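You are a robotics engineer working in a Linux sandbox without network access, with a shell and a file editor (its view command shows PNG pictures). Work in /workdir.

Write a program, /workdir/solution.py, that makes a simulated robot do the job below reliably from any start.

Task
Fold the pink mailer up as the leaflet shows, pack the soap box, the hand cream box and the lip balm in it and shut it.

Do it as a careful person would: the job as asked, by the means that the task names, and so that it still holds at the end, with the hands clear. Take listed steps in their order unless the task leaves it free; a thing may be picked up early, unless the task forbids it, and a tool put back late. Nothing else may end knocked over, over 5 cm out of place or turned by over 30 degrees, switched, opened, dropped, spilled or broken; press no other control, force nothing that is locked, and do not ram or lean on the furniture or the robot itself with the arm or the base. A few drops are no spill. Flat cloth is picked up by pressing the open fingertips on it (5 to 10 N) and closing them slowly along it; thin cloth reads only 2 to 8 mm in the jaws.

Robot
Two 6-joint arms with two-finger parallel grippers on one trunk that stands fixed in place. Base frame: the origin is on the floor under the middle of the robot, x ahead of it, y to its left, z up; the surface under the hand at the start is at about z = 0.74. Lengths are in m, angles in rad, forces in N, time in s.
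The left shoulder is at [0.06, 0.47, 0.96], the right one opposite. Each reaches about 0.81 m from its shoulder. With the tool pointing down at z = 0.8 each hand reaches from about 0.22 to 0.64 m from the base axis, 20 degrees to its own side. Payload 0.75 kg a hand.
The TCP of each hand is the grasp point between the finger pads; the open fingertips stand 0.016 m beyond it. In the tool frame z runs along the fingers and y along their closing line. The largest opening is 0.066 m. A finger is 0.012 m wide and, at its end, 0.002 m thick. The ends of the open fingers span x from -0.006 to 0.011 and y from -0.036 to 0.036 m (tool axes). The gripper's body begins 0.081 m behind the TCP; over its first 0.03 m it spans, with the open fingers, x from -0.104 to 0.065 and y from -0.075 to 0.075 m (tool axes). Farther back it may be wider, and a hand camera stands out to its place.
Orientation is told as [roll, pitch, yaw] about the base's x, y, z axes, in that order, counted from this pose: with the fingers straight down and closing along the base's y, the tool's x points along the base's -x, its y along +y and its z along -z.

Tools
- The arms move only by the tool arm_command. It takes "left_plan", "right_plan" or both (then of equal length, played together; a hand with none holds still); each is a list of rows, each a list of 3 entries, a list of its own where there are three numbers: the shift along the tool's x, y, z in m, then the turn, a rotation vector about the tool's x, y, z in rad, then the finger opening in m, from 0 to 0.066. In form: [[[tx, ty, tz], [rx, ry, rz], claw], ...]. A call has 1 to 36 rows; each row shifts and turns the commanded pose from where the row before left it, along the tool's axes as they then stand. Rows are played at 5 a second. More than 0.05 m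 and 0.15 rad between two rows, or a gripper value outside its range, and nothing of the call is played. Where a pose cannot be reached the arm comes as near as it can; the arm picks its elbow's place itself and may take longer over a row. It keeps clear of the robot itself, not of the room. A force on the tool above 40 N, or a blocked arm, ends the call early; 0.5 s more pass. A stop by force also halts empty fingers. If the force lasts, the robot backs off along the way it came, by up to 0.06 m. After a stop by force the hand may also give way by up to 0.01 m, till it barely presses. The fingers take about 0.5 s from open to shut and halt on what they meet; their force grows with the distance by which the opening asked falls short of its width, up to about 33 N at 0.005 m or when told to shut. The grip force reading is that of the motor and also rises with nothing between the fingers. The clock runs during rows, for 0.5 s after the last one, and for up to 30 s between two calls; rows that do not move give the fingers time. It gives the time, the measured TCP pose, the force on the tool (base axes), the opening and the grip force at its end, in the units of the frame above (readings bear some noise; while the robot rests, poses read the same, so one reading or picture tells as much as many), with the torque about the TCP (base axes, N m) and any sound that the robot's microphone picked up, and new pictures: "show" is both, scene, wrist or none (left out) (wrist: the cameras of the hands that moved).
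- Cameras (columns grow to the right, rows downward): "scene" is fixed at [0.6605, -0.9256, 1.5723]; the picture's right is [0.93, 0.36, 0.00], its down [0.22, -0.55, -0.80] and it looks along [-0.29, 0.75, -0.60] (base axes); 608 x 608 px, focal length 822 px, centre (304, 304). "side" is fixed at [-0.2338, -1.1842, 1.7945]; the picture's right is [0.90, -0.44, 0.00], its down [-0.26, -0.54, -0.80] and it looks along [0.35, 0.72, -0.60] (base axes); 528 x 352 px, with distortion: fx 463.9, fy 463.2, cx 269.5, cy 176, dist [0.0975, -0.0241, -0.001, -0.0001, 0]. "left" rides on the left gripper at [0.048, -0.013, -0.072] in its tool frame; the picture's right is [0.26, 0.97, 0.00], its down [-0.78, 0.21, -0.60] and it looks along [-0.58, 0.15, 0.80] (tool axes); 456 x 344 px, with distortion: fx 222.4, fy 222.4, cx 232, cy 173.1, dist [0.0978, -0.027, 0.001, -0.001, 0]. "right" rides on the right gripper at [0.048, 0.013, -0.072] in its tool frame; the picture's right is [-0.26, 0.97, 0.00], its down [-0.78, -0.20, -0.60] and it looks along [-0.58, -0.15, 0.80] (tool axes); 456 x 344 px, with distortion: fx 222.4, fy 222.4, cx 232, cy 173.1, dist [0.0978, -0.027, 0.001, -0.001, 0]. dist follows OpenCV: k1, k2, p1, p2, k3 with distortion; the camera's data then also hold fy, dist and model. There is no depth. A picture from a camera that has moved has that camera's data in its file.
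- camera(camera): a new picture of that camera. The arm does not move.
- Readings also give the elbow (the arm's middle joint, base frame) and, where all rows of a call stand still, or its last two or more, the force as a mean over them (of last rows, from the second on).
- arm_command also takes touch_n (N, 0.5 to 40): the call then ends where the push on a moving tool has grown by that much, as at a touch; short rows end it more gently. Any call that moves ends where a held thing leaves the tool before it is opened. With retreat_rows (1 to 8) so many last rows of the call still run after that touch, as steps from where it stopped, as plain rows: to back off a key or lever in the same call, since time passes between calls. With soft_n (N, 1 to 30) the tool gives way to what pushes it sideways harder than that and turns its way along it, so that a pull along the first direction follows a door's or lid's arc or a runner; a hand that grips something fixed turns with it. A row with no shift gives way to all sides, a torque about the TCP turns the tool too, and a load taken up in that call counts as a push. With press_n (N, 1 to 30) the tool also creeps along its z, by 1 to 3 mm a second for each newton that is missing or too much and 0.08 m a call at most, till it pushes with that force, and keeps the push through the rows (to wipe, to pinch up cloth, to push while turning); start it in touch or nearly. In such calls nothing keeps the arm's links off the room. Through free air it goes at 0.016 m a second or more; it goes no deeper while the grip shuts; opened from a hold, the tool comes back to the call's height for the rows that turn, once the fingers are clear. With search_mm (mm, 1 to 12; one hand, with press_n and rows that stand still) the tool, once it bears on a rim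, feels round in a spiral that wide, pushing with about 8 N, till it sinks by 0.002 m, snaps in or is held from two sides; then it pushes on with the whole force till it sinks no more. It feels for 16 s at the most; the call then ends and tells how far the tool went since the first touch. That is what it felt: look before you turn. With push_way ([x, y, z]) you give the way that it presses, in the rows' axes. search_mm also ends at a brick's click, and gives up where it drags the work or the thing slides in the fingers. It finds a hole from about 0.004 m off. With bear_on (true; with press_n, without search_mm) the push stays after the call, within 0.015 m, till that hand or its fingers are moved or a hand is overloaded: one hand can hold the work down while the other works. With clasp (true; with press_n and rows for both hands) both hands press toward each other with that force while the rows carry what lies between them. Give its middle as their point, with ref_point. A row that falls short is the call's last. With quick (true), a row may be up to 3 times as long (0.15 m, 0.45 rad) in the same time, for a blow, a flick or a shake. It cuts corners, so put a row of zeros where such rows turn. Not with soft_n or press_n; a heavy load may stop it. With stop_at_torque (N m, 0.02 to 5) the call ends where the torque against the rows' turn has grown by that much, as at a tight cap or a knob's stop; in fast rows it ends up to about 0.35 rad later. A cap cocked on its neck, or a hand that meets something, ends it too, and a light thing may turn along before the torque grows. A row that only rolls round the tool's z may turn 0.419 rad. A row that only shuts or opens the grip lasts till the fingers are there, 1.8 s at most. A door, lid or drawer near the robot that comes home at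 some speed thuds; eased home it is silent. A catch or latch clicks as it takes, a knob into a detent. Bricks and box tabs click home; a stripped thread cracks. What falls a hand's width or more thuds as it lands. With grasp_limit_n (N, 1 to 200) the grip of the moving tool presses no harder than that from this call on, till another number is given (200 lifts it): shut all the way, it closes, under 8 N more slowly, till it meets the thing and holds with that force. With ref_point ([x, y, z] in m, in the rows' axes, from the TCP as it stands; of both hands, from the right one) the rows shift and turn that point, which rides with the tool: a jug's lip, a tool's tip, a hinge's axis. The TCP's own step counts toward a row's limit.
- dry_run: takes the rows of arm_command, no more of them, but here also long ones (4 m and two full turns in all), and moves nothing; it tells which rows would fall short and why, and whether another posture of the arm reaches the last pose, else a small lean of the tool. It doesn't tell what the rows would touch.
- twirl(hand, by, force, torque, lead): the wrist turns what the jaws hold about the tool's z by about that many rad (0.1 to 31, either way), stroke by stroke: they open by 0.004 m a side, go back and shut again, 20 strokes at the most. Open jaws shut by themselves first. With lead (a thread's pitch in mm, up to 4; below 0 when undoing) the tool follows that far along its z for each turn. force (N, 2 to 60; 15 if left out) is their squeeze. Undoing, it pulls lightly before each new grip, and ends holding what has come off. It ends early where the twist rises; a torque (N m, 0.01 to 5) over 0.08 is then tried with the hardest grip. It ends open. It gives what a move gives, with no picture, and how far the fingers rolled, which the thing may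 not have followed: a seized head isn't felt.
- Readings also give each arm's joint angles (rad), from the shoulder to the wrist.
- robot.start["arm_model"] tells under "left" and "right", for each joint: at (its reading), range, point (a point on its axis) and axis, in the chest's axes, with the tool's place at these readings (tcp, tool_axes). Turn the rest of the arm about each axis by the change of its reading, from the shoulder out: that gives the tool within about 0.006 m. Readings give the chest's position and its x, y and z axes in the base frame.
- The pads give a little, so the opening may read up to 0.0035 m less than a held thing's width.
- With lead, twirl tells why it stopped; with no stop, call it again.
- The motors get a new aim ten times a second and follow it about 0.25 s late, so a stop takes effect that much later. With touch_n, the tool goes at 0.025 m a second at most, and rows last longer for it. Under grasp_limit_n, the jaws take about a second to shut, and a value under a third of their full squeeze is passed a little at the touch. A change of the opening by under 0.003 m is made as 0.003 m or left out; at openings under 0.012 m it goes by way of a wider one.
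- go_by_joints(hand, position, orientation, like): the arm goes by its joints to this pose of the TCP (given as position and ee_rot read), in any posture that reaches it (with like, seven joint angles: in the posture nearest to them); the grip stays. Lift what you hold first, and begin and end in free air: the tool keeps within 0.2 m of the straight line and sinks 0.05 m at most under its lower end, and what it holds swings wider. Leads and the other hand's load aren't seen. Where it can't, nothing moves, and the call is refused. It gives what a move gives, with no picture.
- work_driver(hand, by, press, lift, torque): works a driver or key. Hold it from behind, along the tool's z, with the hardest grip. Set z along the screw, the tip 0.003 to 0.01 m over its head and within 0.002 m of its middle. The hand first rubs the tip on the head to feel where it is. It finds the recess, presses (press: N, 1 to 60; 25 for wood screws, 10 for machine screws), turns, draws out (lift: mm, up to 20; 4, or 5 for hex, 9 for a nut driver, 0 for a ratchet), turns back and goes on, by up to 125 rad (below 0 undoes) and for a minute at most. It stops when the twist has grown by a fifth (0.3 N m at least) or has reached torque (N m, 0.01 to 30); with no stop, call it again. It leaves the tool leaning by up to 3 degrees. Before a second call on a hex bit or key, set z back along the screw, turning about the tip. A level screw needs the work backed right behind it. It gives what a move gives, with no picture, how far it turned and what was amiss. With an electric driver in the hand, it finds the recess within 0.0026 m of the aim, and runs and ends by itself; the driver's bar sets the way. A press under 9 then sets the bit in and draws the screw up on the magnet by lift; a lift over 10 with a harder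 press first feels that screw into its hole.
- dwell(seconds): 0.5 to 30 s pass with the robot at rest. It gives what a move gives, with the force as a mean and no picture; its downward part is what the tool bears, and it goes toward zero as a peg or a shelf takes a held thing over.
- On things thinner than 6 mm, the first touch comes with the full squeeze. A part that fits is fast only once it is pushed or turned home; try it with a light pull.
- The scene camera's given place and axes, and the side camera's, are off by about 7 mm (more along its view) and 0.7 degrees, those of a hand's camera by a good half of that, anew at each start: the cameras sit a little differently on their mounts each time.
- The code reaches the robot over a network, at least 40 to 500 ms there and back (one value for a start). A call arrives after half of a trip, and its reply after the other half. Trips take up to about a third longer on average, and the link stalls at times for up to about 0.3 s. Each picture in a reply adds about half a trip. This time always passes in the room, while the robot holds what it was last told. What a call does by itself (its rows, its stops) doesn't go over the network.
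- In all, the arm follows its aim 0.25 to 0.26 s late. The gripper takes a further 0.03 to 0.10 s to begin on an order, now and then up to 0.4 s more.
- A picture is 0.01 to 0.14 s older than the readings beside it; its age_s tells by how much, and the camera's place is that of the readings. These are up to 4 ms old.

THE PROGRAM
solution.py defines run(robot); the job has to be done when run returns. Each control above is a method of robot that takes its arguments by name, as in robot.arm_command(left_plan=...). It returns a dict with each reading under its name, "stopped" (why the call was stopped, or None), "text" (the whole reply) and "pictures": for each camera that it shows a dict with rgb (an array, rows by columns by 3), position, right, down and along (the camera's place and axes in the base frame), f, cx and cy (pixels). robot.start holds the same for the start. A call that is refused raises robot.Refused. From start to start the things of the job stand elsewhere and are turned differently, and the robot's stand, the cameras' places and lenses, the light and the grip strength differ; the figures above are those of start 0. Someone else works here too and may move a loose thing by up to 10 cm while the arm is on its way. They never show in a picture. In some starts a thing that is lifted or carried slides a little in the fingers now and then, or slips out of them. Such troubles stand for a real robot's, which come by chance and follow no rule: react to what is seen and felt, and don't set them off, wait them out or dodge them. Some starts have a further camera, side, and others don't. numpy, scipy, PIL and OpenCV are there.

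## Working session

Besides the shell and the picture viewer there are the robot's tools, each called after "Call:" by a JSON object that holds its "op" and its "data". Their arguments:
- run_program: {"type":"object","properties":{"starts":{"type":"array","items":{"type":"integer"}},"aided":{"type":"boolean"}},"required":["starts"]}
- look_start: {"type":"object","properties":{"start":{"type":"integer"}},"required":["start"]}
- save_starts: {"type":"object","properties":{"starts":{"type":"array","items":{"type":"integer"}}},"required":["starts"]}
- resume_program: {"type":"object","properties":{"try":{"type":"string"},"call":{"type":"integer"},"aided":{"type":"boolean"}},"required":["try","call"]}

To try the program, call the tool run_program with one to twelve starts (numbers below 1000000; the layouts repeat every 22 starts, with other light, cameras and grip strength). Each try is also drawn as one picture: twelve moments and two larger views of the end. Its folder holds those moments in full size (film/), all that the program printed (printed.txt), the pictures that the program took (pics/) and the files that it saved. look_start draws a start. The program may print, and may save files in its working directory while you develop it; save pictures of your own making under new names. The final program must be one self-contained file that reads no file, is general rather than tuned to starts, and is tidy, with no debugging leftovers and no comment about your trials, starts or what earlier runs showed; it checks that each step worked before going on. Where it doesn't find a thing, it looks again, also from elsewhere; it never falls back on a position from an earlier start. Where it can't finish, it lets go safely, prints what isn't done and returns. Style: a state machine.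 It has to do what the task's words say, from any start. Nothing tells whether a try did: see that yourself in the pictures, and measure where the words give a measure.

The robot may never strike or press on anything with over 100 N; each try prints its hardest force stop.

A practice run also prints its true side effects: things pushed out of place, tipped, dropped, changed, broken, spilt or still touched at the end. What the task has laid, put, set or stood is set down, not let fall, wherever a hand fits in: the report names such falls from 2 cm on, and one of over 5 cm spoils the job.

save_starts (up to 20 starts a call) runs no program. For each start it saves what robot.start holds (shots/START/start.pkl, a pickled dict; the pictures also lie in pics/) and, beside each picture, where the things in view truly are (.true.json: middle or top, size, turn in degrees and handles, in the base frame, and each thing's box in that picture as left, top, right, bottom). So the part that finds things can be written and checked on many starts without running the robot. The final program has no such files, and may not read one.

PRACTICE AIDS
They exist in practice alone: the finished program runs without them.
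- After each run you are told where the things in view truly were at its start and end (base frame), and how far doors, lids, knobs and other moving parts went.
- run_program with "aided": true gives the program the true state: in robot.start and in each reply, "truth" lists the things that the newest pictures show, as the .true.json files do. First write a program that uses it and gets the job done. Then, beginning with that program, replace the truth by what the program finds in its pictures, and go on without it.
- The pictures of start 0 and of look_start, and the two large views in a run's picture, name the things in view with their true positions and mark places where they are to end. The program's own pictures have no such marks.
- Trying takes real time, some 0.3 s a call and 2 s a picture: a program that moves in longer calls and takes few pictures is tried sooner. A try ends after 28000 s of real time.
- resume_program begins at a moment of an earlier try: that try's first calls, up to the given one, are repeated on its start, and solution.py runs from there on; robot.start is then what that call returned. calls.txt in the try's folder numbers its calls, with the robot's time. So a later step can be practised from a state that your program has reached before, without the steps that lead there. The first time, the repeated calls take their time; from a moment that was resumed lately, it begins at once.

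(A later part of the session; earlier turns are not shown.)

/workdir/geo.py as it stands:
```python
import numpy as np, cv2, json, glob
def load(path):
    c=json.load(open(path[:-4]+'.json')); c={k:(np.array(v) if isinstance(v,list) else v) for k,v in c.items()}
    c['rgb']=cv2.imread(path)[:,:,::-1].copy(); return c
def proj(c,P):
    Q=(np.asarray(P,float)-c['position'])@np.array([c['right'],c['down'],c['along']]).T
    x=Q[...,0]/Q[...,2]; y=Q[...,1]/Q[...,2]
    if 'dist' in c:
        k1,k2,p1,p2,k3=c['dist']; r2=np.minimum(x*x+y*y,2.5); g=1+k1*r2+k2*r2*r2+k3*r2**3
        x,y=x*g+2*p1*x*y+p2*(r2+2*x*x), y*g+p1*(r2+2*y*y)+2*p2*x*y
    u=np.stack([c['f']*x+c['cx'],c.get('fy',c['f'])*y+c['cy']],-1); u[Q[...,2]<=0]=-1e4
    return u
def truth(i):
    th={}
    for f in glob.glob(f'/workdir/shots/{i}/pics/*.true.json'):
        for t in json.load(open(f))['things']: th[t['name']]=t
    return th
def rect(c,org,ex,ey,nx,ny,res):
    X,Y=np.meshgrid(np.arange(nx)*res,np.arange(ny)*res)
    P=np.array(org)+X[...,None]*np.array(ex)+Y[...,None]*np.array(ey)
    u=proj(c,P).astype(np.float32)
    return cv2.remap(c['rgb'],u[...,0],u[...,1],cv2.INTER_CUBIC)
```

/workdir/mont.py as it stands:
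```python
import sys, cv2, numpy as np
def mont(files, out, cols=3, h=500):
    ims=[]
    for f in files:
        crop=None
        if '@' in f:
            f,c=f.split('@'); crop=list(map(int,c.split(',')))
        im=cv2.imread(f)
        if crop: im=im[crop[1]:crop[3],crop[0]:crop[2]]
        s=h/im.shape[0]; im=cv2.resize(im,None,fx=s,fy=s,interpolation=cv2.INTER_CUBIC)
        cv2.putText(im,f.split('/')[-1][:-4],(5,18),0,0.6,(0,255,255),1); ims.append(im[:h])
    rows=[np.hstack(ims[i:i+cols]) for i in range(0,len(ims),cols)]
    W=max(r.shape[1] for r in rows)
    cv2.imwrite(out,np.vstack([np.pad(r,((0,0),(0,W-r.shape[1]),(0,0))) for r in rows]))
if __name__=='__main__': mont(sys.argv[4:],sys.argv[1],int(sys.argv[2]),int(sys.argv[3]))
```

View /workdir/v/a.png

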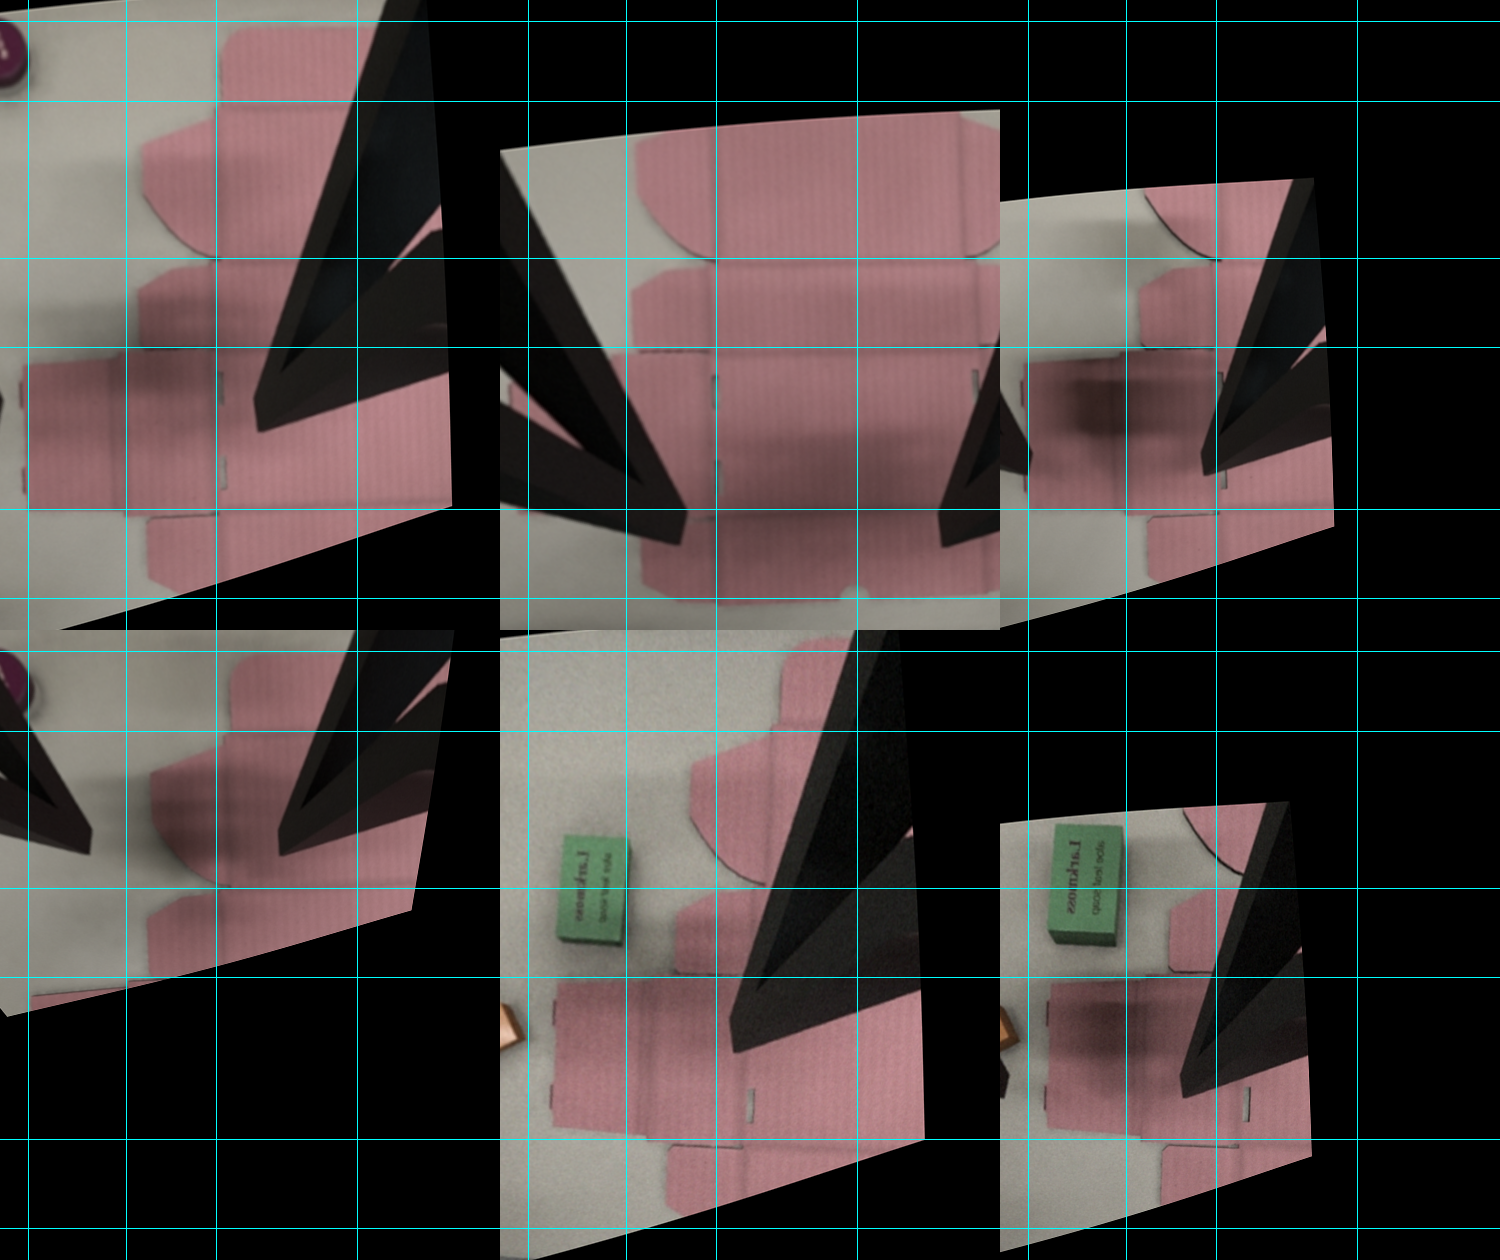

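```bash
cd /workdir; python3 -c "
from geo import *
ims=[]
for f in ['runs/008_start9/pics/083_left.png','runs/012_start9/pics/050_right.png','runs/010_start9/pics/108_left.png','shots/8/pics/000_scene.png','shots/7/pics/000_left.png','shots/15/pics/000_right.png','runs/011_start9/pics/152_scene.png','shots/17/pics/000_left.png']:
  im=cv2.imread(f)
  if im.shape[0]>400: im=im[150:494,80:536]
  a=cv2.GaussianBlur(im.astype(np.float32),(0,0),0.7)+6
  L=np.log(a); m=L[...,0]+L[...,2]-2*L[...,1]
  ims.append(np.vstack([im,cv2.applyColorMap(np.clip((m+0.3)*200,0,255).astype(np.uint8),cv2.COLORMAP_TURBO)]))
cv2.imwrite('v/a.png',np.vstack([np.hstack(ims[:4]),np.hstack(ims[4:])]))
im=cv2.imread('runs/012_start9/pics/050_right.png')[:,:,::-1]
print(im[100:125,270])
" | tr -d '\n'
```

```text
[[138  97 101] [142 100 103] [136  95  99] [134  94  98] [131  94  94] [129  90  92] [131  91  94] [133  94  97] [128  89  94] [124  87  90] [126  88  90] [129  90  92] [128  90  93] [132  94  97] [131  93  95] [128  91  92] [131  94  95] [128  91  93] [124  85  88] [124  88  88] [123  87  87] [125  88  91] [122  86  89] [120  84  86] [117  82  85]]
```

View /workdir/v/a.png

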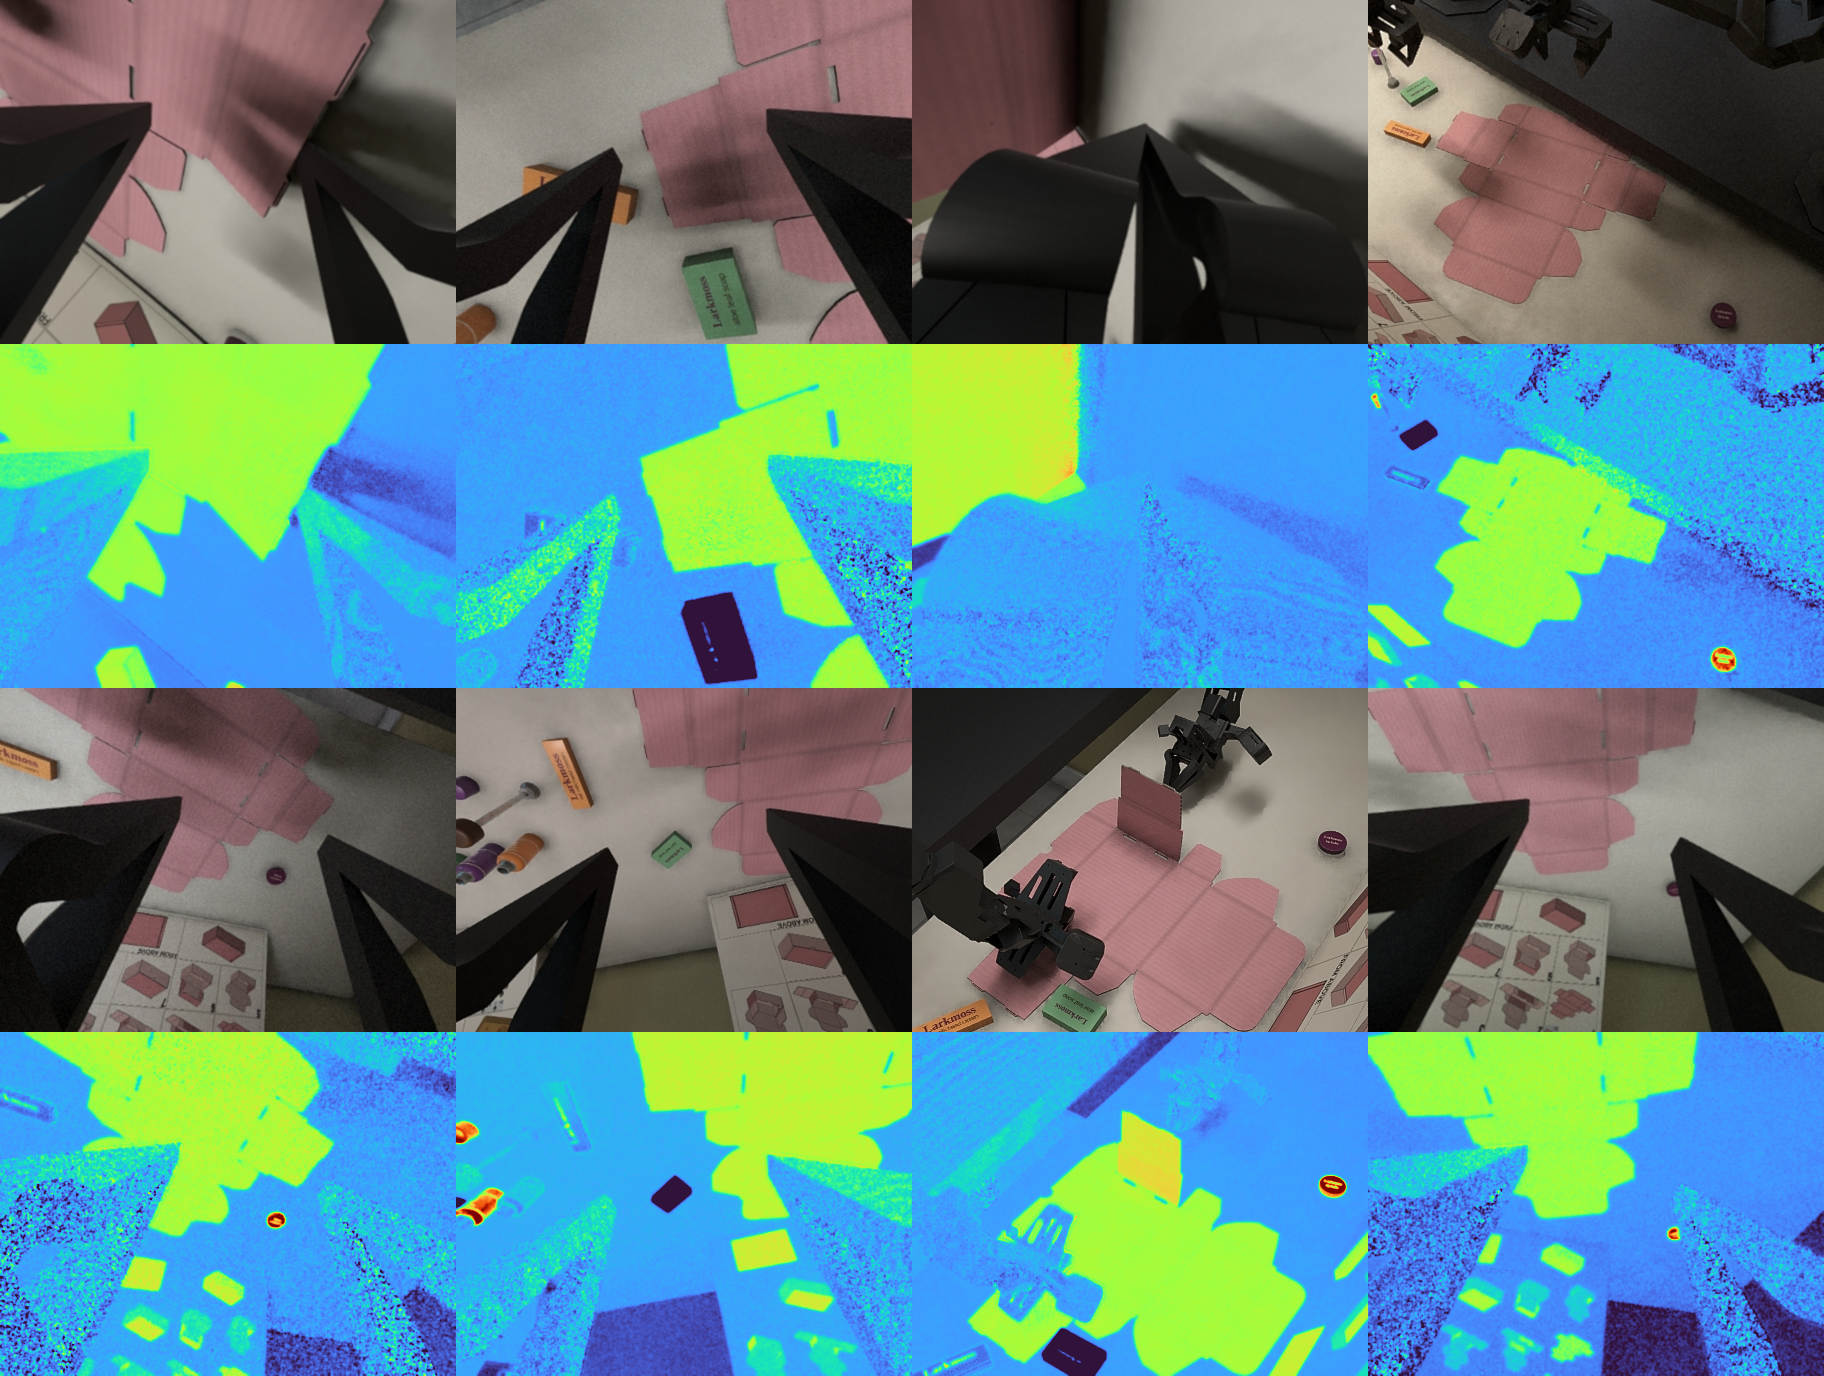

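```bash
cd /workdir; mkdir -p src; cat > src/a_head.py <<'EOF'
import cv2
import numpy as np
from scipy.spatial.transform import Rotation

TABLE = 0.74
SIDE = {'left': 1, 'right': -1}
DOWN = np.diag([-1.0, 1.0, -1.0])


def vec(*values):
    return np.array(values, float)


def unit(a):
    return np.asarray(a, float) / np.linalg.norm(a)


def turn(rotvec):
    return cv2.Rodrigues(np.asarray(rotvec, float))[0]


def rotvec_of(matrix):
    return Rotation.from_matrix(matrix).as_rotvec()


def rx(degrees):
    return turn(vec(np.radians(degrees), 0, 0))


def ry(degrees):
    return turn(vec(0, np.radians(degrees), 0))


def rz(degrees):
    return turn(vec(0, 0, np.radians(degrees)))
EOF
cat > src/b_model.py <<'EOF'
# ---------------------------------------------------------------- the mailer
# Mailer frame: origin on the table under the middle of the base, u toward the
# lid, v to the left, w up. Outlines are in mm on the flat blank.

CARD = 0.003
HALF_DEPTH, HALF_WIDTH, HEIGHT = 0.0565, 0.0983, 0.063


def mirrored(half):
    return half + [(u, -v) for u, v in half[::-1]]


def make_panels():
    """name: (parent, point on the hinge, hinge axis, outline)"""
    panels = {
        'base': (None, (0, 0), (1, 0), mirrored([(-56.5, 98.3), (56.5, 98.3)])),
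        'front': ('base', (-56.5, 0), (0, 1), mirrored([(-109, 3), (-112, 8), (-119, 10), (-119, 95), (-56.5, 95)])),
        'back': ('base', (56.5, 0), (0, -1), mirrored([(56.5, 95), (119.4, 95)])),
        'lid': ('back', (119.4, 0), (0, -1), mirrored([(119.4, 87.5), (229.1, 87.5)])),
        'tuck': ('lid', (229.1, 0), (0, -1), mirrored([(229.1, 86), (266, 86), (273, 84.6), (279, 80.7),
                                                      (283, 75), (284.5, 68)])),
    }
    ear = [(60, 95), (60, 142), (63, 145), (103, 145), (116, 122), (118, 95)]
    sides = {
        'front ear': ('front', 95, [(-u, v) for u, v in ear]),
        'back ear': ('back', 95, ear),
        'outer': ('base', 98.3, [(-56.5, 98.3), (-56.5, 161.3), (56.5, 161.3), (56.5, 98.3)]),
        'top': ('{} outer', 161.3, [(-53, 161.3), (-53, 168.3), (53, 168.3), (53, 161.3)]),
        'inner': ('{} top', 168.3, [(-53, 168.3), (-50.5, 229), (-39, 229), (-38, 232), (-22, 232), (-21, 229),
                                    (21, 229), (22, 232), (38, 232), (39, 229), (50.5, 229), (53, 168.3)]),
        'wing': ('lid', 87.5, [(121, 87.5), (123, 98), (131, 111), (145, 124), (170, 140), (199, 141), (220, 87.5)]),
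    }
    for hand, s in SIDE.items():
        for name, (parent, v0, outline) in sides.items():
            panels[f'{hand} {name}'] = (parent.format(hand), (0, s * v0), (s, 0), [(u, s * v) for u, v in outline])
    return {name: (parent, vec(*point, 0) / 1000, vec(*axis, 0), np.array([(u, v, 0) for u, v in outline]) / 1000)
            for name, (parent, point, axis, outline) in panels.items()}


PANELS = make_panels()


class Mailer:
    """Where the mailer lies (x, y in m, yaw in degrees) and how far each crease is folded (degrees)."""

    def __init__(self, x, y, yaw, folds=None):
        self.x, self.y, self.yaw = x, y, yaw
        self.folds = dict.fromkeys(PANELS, 0.0) | (folds or {})

    def changed(self, **folds):
        return Mailer(self.x, self.y, self.yaw, self.folds | folds)

    @property
    def axes(self):
        return rz(self.yaw)

    def point(self, u, v=None, w=None):
        local = np.asarray(u, float) if v is None else vec(u, v, w)
        return vec(self.x, self.y, TABLE) + local @ self.axes.T

    def local(self, point):
        return (np.asarray(point) - vec(self.x, self.y, TABLE)) @ self.axes

    def frames(self):
        """For each panel (R, t), which carry its place on the flat blank into the base frame."""
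        out = {}
        for name, (parent, point, axis, _) in PANELS.items():
            if parent is None:
                out[name] = self.axes, vec(self.x, self.y, TABLE + CARD / 2)
            else:
                R, t = out[parent]
                fold = turn(axis * np.radians(self.folds[name]))
                out[name] = R @ fold, t + R @ (point - fold @ point)
        return out
EOF
cat > src/c_vision.py <<'EOF'
# ---------------------------------------------------------------- pictures

class View:
    """A picture with its camera."""

    def __init__(self, picture):
        self.rgb = np.asarray(picture['rgb'])
        self.position = np.array(picture['position'], float)
        axes = np.array([picture['right'], picture['down'], picture['along']], float).T
        self.axes = Rotation.from_matrix(axes).as_matrix()
        self.focal = vec(picture['f'], picture.get('fy', picture['f']))
        self.centre = vec(picture['cx'], picture['cy'])
        self.dist = np.array(picture.get('dist', np.zeros(5)), float)
        smooth = cv2.GaussianBlur(self.rgb.astype(np.float32), (0, 0), 0.7)
        logs = np.log(smooth + 6)
        self.bright = smooth.max(axis=2)
        self.white = np.percentile(self.bright, 90)
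        self.dark = self.bright < 0.3 * self.white
        magenta = logs[..., 0] + logs[..., 2] - 2 * logs[..., 1]
        warm = logs[..., 0] - logs[..., 2]
        grey = (self.bright > 0.55 * self.white) & (np.abs(magenta) < 0.2) & (np.abs(warm) < 0.4)
        enough = grey.sum() > 500
        self.magenta = magenta - (np.median(magenta[grey]) if enough else 0)
        self.warm = warm - (np.median(warm[grey]) if enough else 0)
        self.pink = np.clip(self.magenta / 0.38, 0, 1).astype(np.float32)

    def project(self, points, pose=None):
        position, axes = pose or (self.position, self.axes)
        q = (points - position) @ axes
        depth = np.maximum(q[..., 2], 1e-3)
        x, y = q[..., 0] / depth, q[..., 1] / depth
        k1, k2, p1, p2, k3 = self.dist
        r2 = np.minimum(x * x + y * y, 2.5)
        gain = 1 + r2 * (k1 + r2 * (k2 + r2 * k3))
        lens = np.stack([x * gain + 2 * p1 * x * y + p2 * (r2 + 2 * x * x) * (r2 < 2.5),
                         y * gain + 2 * p2 * x * y + p1 * (r2 + 2 * y * y) * (r2 < 2.5)], -1)
        return np.clip(lens * self.focal + self.centre, -2e4, 2e4)

    def inside(self, pixels, margin=0):
        rows, cols = self.pink.shape
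        return ((pixels[..., 0] >= margin) & (pixels[..., 0] <= cols - 1 - margin)
                & (pixels[..., 1] >= margin) & (pixels[..., 1] <= rows - 1 - margin))


def sample(image, pixels):
    grid = np.asarray(pixels, np.float32)
    flat = grid.reshape(-1, grid.shape[-2], 2)
    values = cv2.remap(np.asarray(image, np.float32), flat, None, cv2.INTER_LINEAR, borderMode=cv2.BORDER_REPLICATE)
    return values.reshape(grid.shape[:-1])


def make_rims(spacing=0.004):
    """Points along the outline of every panel, on both faces, with the outline's direction."""
    rims = {}
    for name, (_, _, _, outline) in PANELS.items():
        points, ways = [], []
        for a, b in zip(outline, np.roll(outline, -1, axis=0)):
            count = max(1, round(np.linalg.norm(b - a) / spacing))
            points += [a + (b - a) * (i + 0.5) / count for i in range(count)]
            ways += [unit(b - a)] * count
        half = vec(0, 0, CARD / 2)
        rims[name] = np.vstack([points + half, points - half]), np.vstack([ways, ways])
    return rims


RIMS = make_rims()


def rim_points(mailer):
    frames = mailer.frames()
    return np.vstack([RIMS[name][0] @ R.T + t for name, (R, t) in frames.items()])


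def draw_mailer(view, mailer, pose=None, names=PANELS, scale=2):
    """The mailer's silhouette as the view would show it, at a multiple of the picture's size."""
    position, axes = pose or (view.position, view.axes)
    mask = np.zeros((view.pink.shape[0] * scale, view.pink.shape[1] * scale), np.uint8)
    frames = mailer.frames()
    for name in names:
        R, t = frames[name]
        outline = PANELS[name][3]
        steps = np.linspace(0, 1, 8, endpoint=False)[None, :, None]
        dense = (outline[:, None] + (np.roll(outline, -1, axis=0) - outline)[:, None] * steps).reshape(-1, 3)
        for w in (-CARD / 2, 0, CARD / 2):
            points = (dense + vec(0, 0, w)) @ R.T + t
            points = points[(points - position) @ axes[:, 2] > 0.01]
            if len(points) > 2:
                pixels = (view.project(points, pose) + 0.5) * scale - 0.5
                cv2.fillPoly(mask, [np.round(pixels * 8).astype(np.int32)], 1, shift=3)
    return mask


def match_edges(view, mailer, pose, reach):
    """Pairs the model's silhouette with the nearest pink-to-bare steps of the picture.

    Gives the indices of the rim points, their outward normals, the pixels found and the number of points tried.
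    """
    position, axes = pose
    points = rim_points(mailer)
    ways = np.vstack([RIMS[name][1] @ R.T for name, (R, _) in mailer.frames().items()])
    pixels = view.project(points, pose)
    along = view.project(points + 0.001 * ways, pose) - pixels
    normals = along[:, ::-1] * [1, -1] / (np.linalg.norm(along, axis=1, keepdims=True) + 1e-9)
    mask = draw_mailer(view, mailer, pose)
    offsets = vec(-3, -1.0, 1.0, 3)[None, :, None]
    cover = sample(mask, (pixels[:, None] + offsets * normals[:, None] + 0.5) * 2 - 0.5) > 0.5
    outward = cover[:, :2].all(1) & ~cover[:, 2:].any(1)
    inward = cover[:, 2:].all(1) & ~cover[:, :2].any(1)
    normals[inward] *= -1
    index = np.flatnonzero((outward | inward) & view.inside(pixels, 4) & ((points - position) @ axes[:, 2] > 0.02))
    if len(index) == 0:
        return index, normals[index], pixels[index], 0
    pixels, normals = pixels[index], normals[index]
    steps = np.arange(-reach - 4, reach + 4.1, 1.0)
    line = pixels[:, None] + steps[None, :, None] * normals[:, None]
    pink = sample(view.pink, line)
    blind = (sample(view.dark, line) > 0.5) | ~view.inside(line)
    n = len(steps) - 8

    def mean(values, shifts):
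        return sum(values[:, 4 + k:4 + k + n] for k in shifts) / len(shifts)

    step = mean(pink, (-3, -2, -1)) - mean(pink, (1, 2, 3))
    usable = (mean(blind * 1.0, (-4, -3, 3, 4)) == 0) & (step > 0.45)
    score = np.where(usable, step - 0.3 * np.abs(steps[4:-4]) / max(reach, 6), -1)
    best, rows = score.argmax(1), np.arange(len(index))
    found = score[rows, best] > 0
    window = pink[rows[:, None], best[:, None] + np.arange(1, 8)]
    high, low = window[:, :2].mean(1), window[:, -2:].mean(1)
    share = np.clip((window - low[:, None]) / np.maximum(high - low, 0.2)[:, None], 0, 1)
    shift = steps[best + 4] + share.sum(1) - 3.5
    tried = (~blind[:, reach + 1] & ~blind[:, reach + 7]).sum()
    return index[found], normals[found], (pixels + shift[:, None] * normals)[found], int(tried)


def refine(views, state_of, sigmas, reaches=(24, 16, 10, 6, 4, 3), start=None):
    """Fits parameters (with Gaussian priors about zero) so that the model's silhouette meets the pictures'.

    state_of(parameters) gives the mailer and one camera pose for each view. Gives the parameters,
    their standard errors, the number of silhouette points that agree and their share of those in sight.
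    """
    sigmas = np.asarray(sigmas, float)
    p = np.zeros(len(sigmas)) if start is None else np.array(start, float)
    errors, agree, share = sigmas, 0, 0.0
    for reach in reaches:
        mailer, poses = state_of(p)
        matches = [match_edges(view, mailer, pose, reach) for view, pose in zip(views, poses)]

        def residuals(q):
            model, cameras = state_of(q)
            points = rim_points(model)
            return np.concatenate([((view.project(points[index], pose) - found) * normals).sum(1)
                                   for view, pose, (index, normals, found, _) in zip(views, cameras, matches)])

        r = residuals(p)
        if len(r) < 8:
            continue
        jacobian = np.stack([(residuals(p + np.eye(len(p))[i] * sigmas[i] * 0.01) - r) / 0.01
                             for i in range(len(p))], 1)
        move = np.zeros(len(p))
        for scale in (reach / 2, reach / 3, reach / 4, reach / 5):
            weights = 0.3 / (1 + ((r + jacobian @ move) / max(scale, 0.8)) ** 2) ** 2 / max(scale, 1)
            normal = jacobian.T @ (jacobian * weights[:, None]) + np.eye(len(p))
            move = -np.linalg.solve(normal, jacobian.T @ (weights * r) + p / sigmas)
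        p = p + move * sigmas
        errors = np.sqrt(np.diag(np.linalg.inv(normal))) * sigmas
        agree = int((np.abs(r + jacobian @ move) < 1.5).sum())
        share = agree / max(sum(m[3] for m in matches), 1)
    return p, errors, agree, share
EOF
cat > build.py <<'EOF'
import glob,sys
parts=[open(f).read().rstrip('\n') for f in sorted(glob.glob('/workdir/src/[a-z]_*.py'))]
open('/workdir/lib.py','w').write('\n\n\n'.join(parts)+'\n')
EOF
cat > viz.py <<'EOF'
from lib import *
import geo
def view(path): return View(geo.load(path))
def overlay(v,m,pose=None,s=2):
    im=cv2.resize(v.rgb[:,:,::-1],None,fx=s,fy=s,interpolation=cv2.INTER_CUBIC)
    pos,ax=pose or (v.position,v.axes)
    for n,(R,t) in m.frames().items():
        o=PANELS[n][3]; st=np.linspace(0,1,8,endpoint=False)[None,:,None]
        P=((o[:,None]+(np.roll(o,-1,0)-o)[:,None]*st).reshape(-1,3)+[0,0,CARD/2])@R.T+t
        if ((P-pos)@ax[:,2]).min()<0.01: continue
        cv2.polylines(im,[np.round(((v.project(P,pose)+0.5)*s-0.5)*8).astype(np.int32)],True,(0,255,0),1,cv2.LINE_AA,3)
    return im
def grid(ims,out,cols=3):
    H=max(i.shape[0] for i in ims); ims=[np.pad(i,((0,H-i.shape[0]),(0,0),(0,0))) for i in ims]
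    rows=[np.hstack(ims[i:i+cols]) for i in range(0,len(ims),cols)]; W=max(r.shape[1] for r in rows)
    cv2.imwrite(out,np.vstack([np.pad(r,((0,0),(0,W-r.shape[1]),(0,0))) for r in rows]))
EOF
python3 build.py; cat > t1.py <<'EOF'
from viz import *
import glob,pickle,time
np.set_printoptions(precision=1,suppress=True,linewidth=200)
m=Mailer(0.3422,0.0043,0.35)
fs=sorted(glob.glob('runs/012_start9/pics/0[0-5]*_[lr]*.png'))[2:]
acc=0;wt=0; out=[]
res=0.0003; U,Vv=np.meshgrid(0.30-np.arange(1450)*res,0.245-np.arange(850)*res,indexing='ij')
for f in fs:
    v=view(f); t=time.time()
    st=lambda p:(m,[(v.position+p[:3],turn(p[3:])@v.axes)])
    p,e,a,sh=refine([v],st,[0.01]*3+[0.05]*3,(30,24,16,10,6,4,3,3))
    print(f[-14:],p[:3]*1000,np.degrees(p[3:]),e[:3]*1000,a,round(sh,2),round(time.time()-t,2))
    pose=st(p)[1][0]; out.append((f,pose))
    s=1 if 'left' in f else -1
    P=m.point(np.stack([U,Vv*s,U*0+0.003],-1)); px=v.project(P,pose).astype(np.float32)
    im=cv2.remap(v.rgb,px,None,cv2.INTER_CUBIC).astype(float)
    w=v.inside(px,2)*(cv2.remap(cv2.dilate(v.dark.astype(np.uint8),np.ones((5,5)))*cv2.dilate(cv2.erode(v.dark.astype(np.uint8),np.ones((5,5))),np.ones((15,15))),px,None,cv2.INTER_NEAREST)==0)*((pose[0][2]-0.74)/np.linalg.norm(P-pose[0],axis=-1)**2)**6
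    acc=acc+im*w[...,None]; wt=wt+w
pickle.dump(out,open('v/poses.pkl','wb'))
im=np.clip(acc/(wt[...,None]+1e-9)*1.3,0,255).astype(np.uint8)[:,:,::-1].copy()
for n in PANELS:
    o=PANELS[n][3]; cv2.polylines(im,[np.round(np.c_[(0.245-o[:,1])/res,(0.3-o[:,0])/res]).astype(np.int32)],True,(0,255,0),1)
cv2.imwrite('v/a.png',cv2.rotate(im,cv2.ROTATE_90_CLOCKWISE))
EOF
python3 t1.py
```

```text
s/002_left.png [ 0.3 -1.3 -0.6] [-0.7 -0.5 -1.3] [2.6 3.4 1.2] 231 0.76 0.07
s/003_left.png [-0.8  2.7  0.1] [-1.1 -0.4 -2.1] [1.1 1.6 0.5] 227 0.7 0.07
s/004_left.png [1.5 3.1 1.1] [-1.5  0.1 -1.8] [1.3 1.5 0.8] 280 0.94 0.07
s/006_left.png [ 2.3 -4.6 -1.3] [ 0.3  0.  -1.6] [2.4 3.1 1.4] 118 0.66 0.07
s/007_left.png [-0.1  1.6 -4.3] [-0.5 -0.7 -0.6] [2.6 3.8 1.4] 126 0.76 0.06
s/008_left.png [ 2.4  4.4 -4.3] [-0.9 -1.6 -1.5] [0.6 0.6 1.1] 220 0.9 0.07
s/010_left.png [ 0.6  2.3 -5.2] [-0.9 -2.  -0.8] [0.8 0.9 1.3] 220 0.84 0.07
s/011_left.png [ 5.3 -2.1  1. ] [-1.   0.4 -1.9] [0.8 0.9 0.8] 264 0.8 0.07
/046_right.png [ 4.1  1.1 -3.9] [-3.5  0.6 -2.2] [2.9 5.2 1.2] 221 0.74 0.07
/047_right.png [-1.7  0.5 -8.9] [-4.4  0.5 -2.5] [2.5 2.9 1.4] 210 0.81 0.07
/049_right.png [ 6.2 -0.8 -4.4] [-3.5  0.1 -1.8] [1.6 1.8 1. ] 246 0.83 0.06
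/050_right.png [ 5.5  2.2 -2.9] [-3.7  1.4 -1.4] [2.2 3.2 1.1] 115 0.62 0.06
/051_right.png [ 5.3 -5.4 -6.7] [-0.8  1.1 -3.9] [2.9 5.  1.4] 135 0.79 0.06
/053_right.png [ 1.9  1.3 -3.1] [-0.6  2.7 -0.2] [0.6 0.5 1.1] 242 0.84 0.06
/054_right.png [-0.1  2.7 -1.4] [0.1 2.8 0.4] [0.7 0.9 1.2] 246 0.85 0.06
/055_right.png [ 4.1  0.6 -2.3] [-2.5  0.2 -2.3] [0.7 0.7 0.8] 297 0.8 0.07
```

View /workdir/v/a.png

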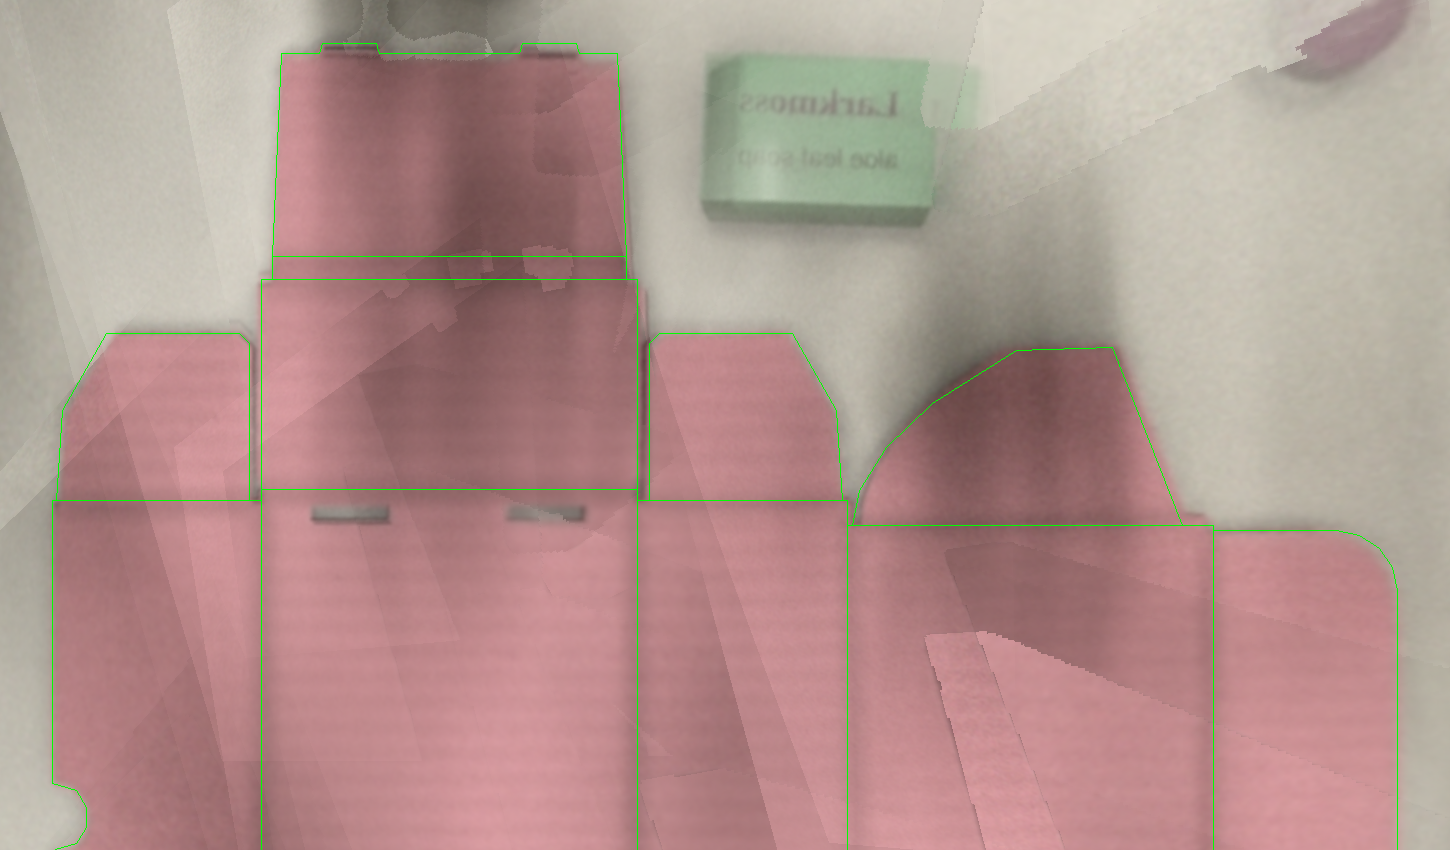

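```bash
cd /workdir && ls && cat dev.py && cat last.sh
```

```text
__pycache__
build.py
dev.py
geo.py
last.sh
lib.py
mont.py
pics
runs
shots
solution.py
src
start0
t1.py
v
viz.py
import numpy as np, pickle, os
from scipy.spatial.transform import Rotation as Rot
np.set_printoptions(precision=4, suppress=True, linewidth=200)
R0 = np.diag([-1., 1, -1])
rad=np.radians
def V(*a): return np.array(a,float)
def rx(a): return Rot.from_euler('x',a,degrees=True).as_matrix()
def ry(a): return Rot.from_euler('y',a,degrees=True).as_matrix()
def rz(a): return Rot.from_euler('z',a,degrees=True).as_matrix()
LOG=open('log.txt','a') if 'runs' in os.getcwd() else None
def log(*a):
    print(*a,file=LOG,flush=True)
class Bot:
    def __init__(s, robot, cmd=None):
        s.robot=robot; s.r=robot.start; s.n=0
        s.cmd=cmd or {h:(*s.pose(h), float(np.clip(s.r[h+'_finger_gap'],0,0.066))) for h in ('left','right')}
        s.hist=[]
    @staticmethod
    def resume(robot, run, call):
        hist=pickle.load(open(f'/workdir/runs/{run}/hist.pkl','rb'))
        e=[x for x in hist if x['n']<=call][-1]
        b=Bot.__new__(Bot); b.robot=robot; b.r=e['r']; b.cmd=e['cmd']; b.n=call; b.hist=[x for x in hist if x['n']<=call]
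        return b
    def pose(s,h):
        return np.array(s.r[h+'_position']), Rot.from_euler('xyz', s.r[h+'_ee_rot']).as_matrix() @ R0
    def force(s,h): return np.array(s.r.get(h+'_mean force', s.r[h+'_wrist_force']))
    def pt(s,h,off):
        p,R=s.pose(h); return p+R@off
    def save(s): pickle.dump(s.hist,open('hist.pkl','wb'))
    def play(s, paths, step=0.03, turn=0.12, hold=0, **kw):
        hs=list(paths); K=len(paths[hs[0]]); rows={h:[] for h in hs}; cur=dict(s.cmd)
        for k in range(K):
            n=1
            for h in hs:
                p,R,g=paths[h][k]; rv=Rot.from_matrix(cur[h][1].T@R).as_rotvec()
                n=max(n,int(np.ceil(np.linalg.norm(p-cur[h][0])/step-1e-6)),int(np.ceil(np.linalg.norm(rv)/turn-1e-6)))
            for h in hs:
                p,R,g=paths[h][k]; p0,Ra,g0=cur[h]; g=g0 if g is None else g
                rv=Rot.from_matrix(Ra.T@R).as_rotvec()/n; Rr=Ra
                for i in range(n):
                    rows[h].append([(Rr.T@(p-p0)/n).tolist(),rv.tolist(),float(g)]); Rr=Rr@Rot.from_rotvec(rv).as_matrix()
                cur[h]=(np.array(p),R,g)
        for h in hs: rows[h]+= [[[0,0,0],[0,0,0],float(cur[h][2])]]*hold
        N=len(rows[hs[0]]); show=kw.pop('show',None)
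        for i in range(0,N,36):
            k2=dict(kw)
            if show and i+36>=N: k2['show']=show
            s.r=s.robot.arm_command(**{h+'_plan':rows[h][i:i+36] for h in hs},**k2); s.n+=1
            if s.r['stopped']:
                log('STOP',s.r['stopped'])
                for h in hs: cur[h]=(*s.pose(h),cur[h][2])
                break
        s.cmd=cur
        if 'short' in s.r['text']: log('SHORT',[l for l in s.r['text'].split('\n') if 'short' in l])
        if 'sound' in s.r['text'] or 'click' in s.r['text']: log('SOUND',[l for l in s.r['text'].split('\n') if 'sound' in l or 'click' in l])
        s.hist.append({'n':s.n,'cmd':dict(s.cmd),'r':{k:v for k,v in s.r.items() if k!='pictures'}})
        return s.r
    def go(s,h,p,R=None,g=None,off=None,**kw):
        R=s.cmd[h][1] if R is None else R
        p=np.array(p,float)-(R@off if off is not None else 0)
        return s.play({h:[(p,R,g)]},**kw)
    def by(s,h,d,g=None,**kw): return s.go(h,s.cmd[h][0]+np.array(d),None,g,**kw)
    def fine(s,h,p,off=None,tol=0.001,n=4,mask=(1,1,1)):
        for i in range(n):
            e=(np.array(p)-s.pt(h,off if off is not None else V(0,0,0)))*mask
            if np.linalg.norm(e)<tol: break
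            s.by(h,e*0.9)
    def touch(s,h,d=(0,0,-1),f=3,step=0.002,n=25):
        d=np.array(d,float)
        for i in range(n):
            s.by(h,d*step,hold=1)
            if -s.force(h)@d>f: return True
        return False
    def st(s,tag,h,off=None):
        p,R=s.pose(h); o=off if off is not None else V(0,0,0)
        log(f'#{s.n} {tag} t={s.r["time_s"]}',h[0],'pt',p+R@o,'lag',np.round((s.cmd[h][0]+s.cmd[h][1]@o-p-R@o)*1000,1),'F',s.force(h),'gap',s.r[h+'_finger_gap'])
    def look(s,cam='scene'):
        r=s.robot.camera(camera=cam); s.n+=1; s.tr(r); return r
    def tr(s,r=None):
        r=r or s.r; T=r.get('truth') or []
        log('   T:',', '.join((f"{t['name'][12:]} {t['now']:.0f}" if 'now' in t else f"M {t['centre']} {t['yaw']} tilt {t['tilt']}") for t in T if ('now' in t and abs(t['now'])>0.6) or t['name']=='pink mailer'))
#!/bin/bash
# usage: last.sh [cols] [h]  -> log and montage of the last run's pictures
D=$(ls -dt runs/*/ | head -1); echo $D; cat $D/log.txt 2>/dev/null | cut -c1-260
F=$(ls $D/pics/*.png | grep -v /000_ | tail -${3:-12}); [ -n "$F" ] && python3 mont.py v/a.png ${1:-3} ${2:-400} $F
```

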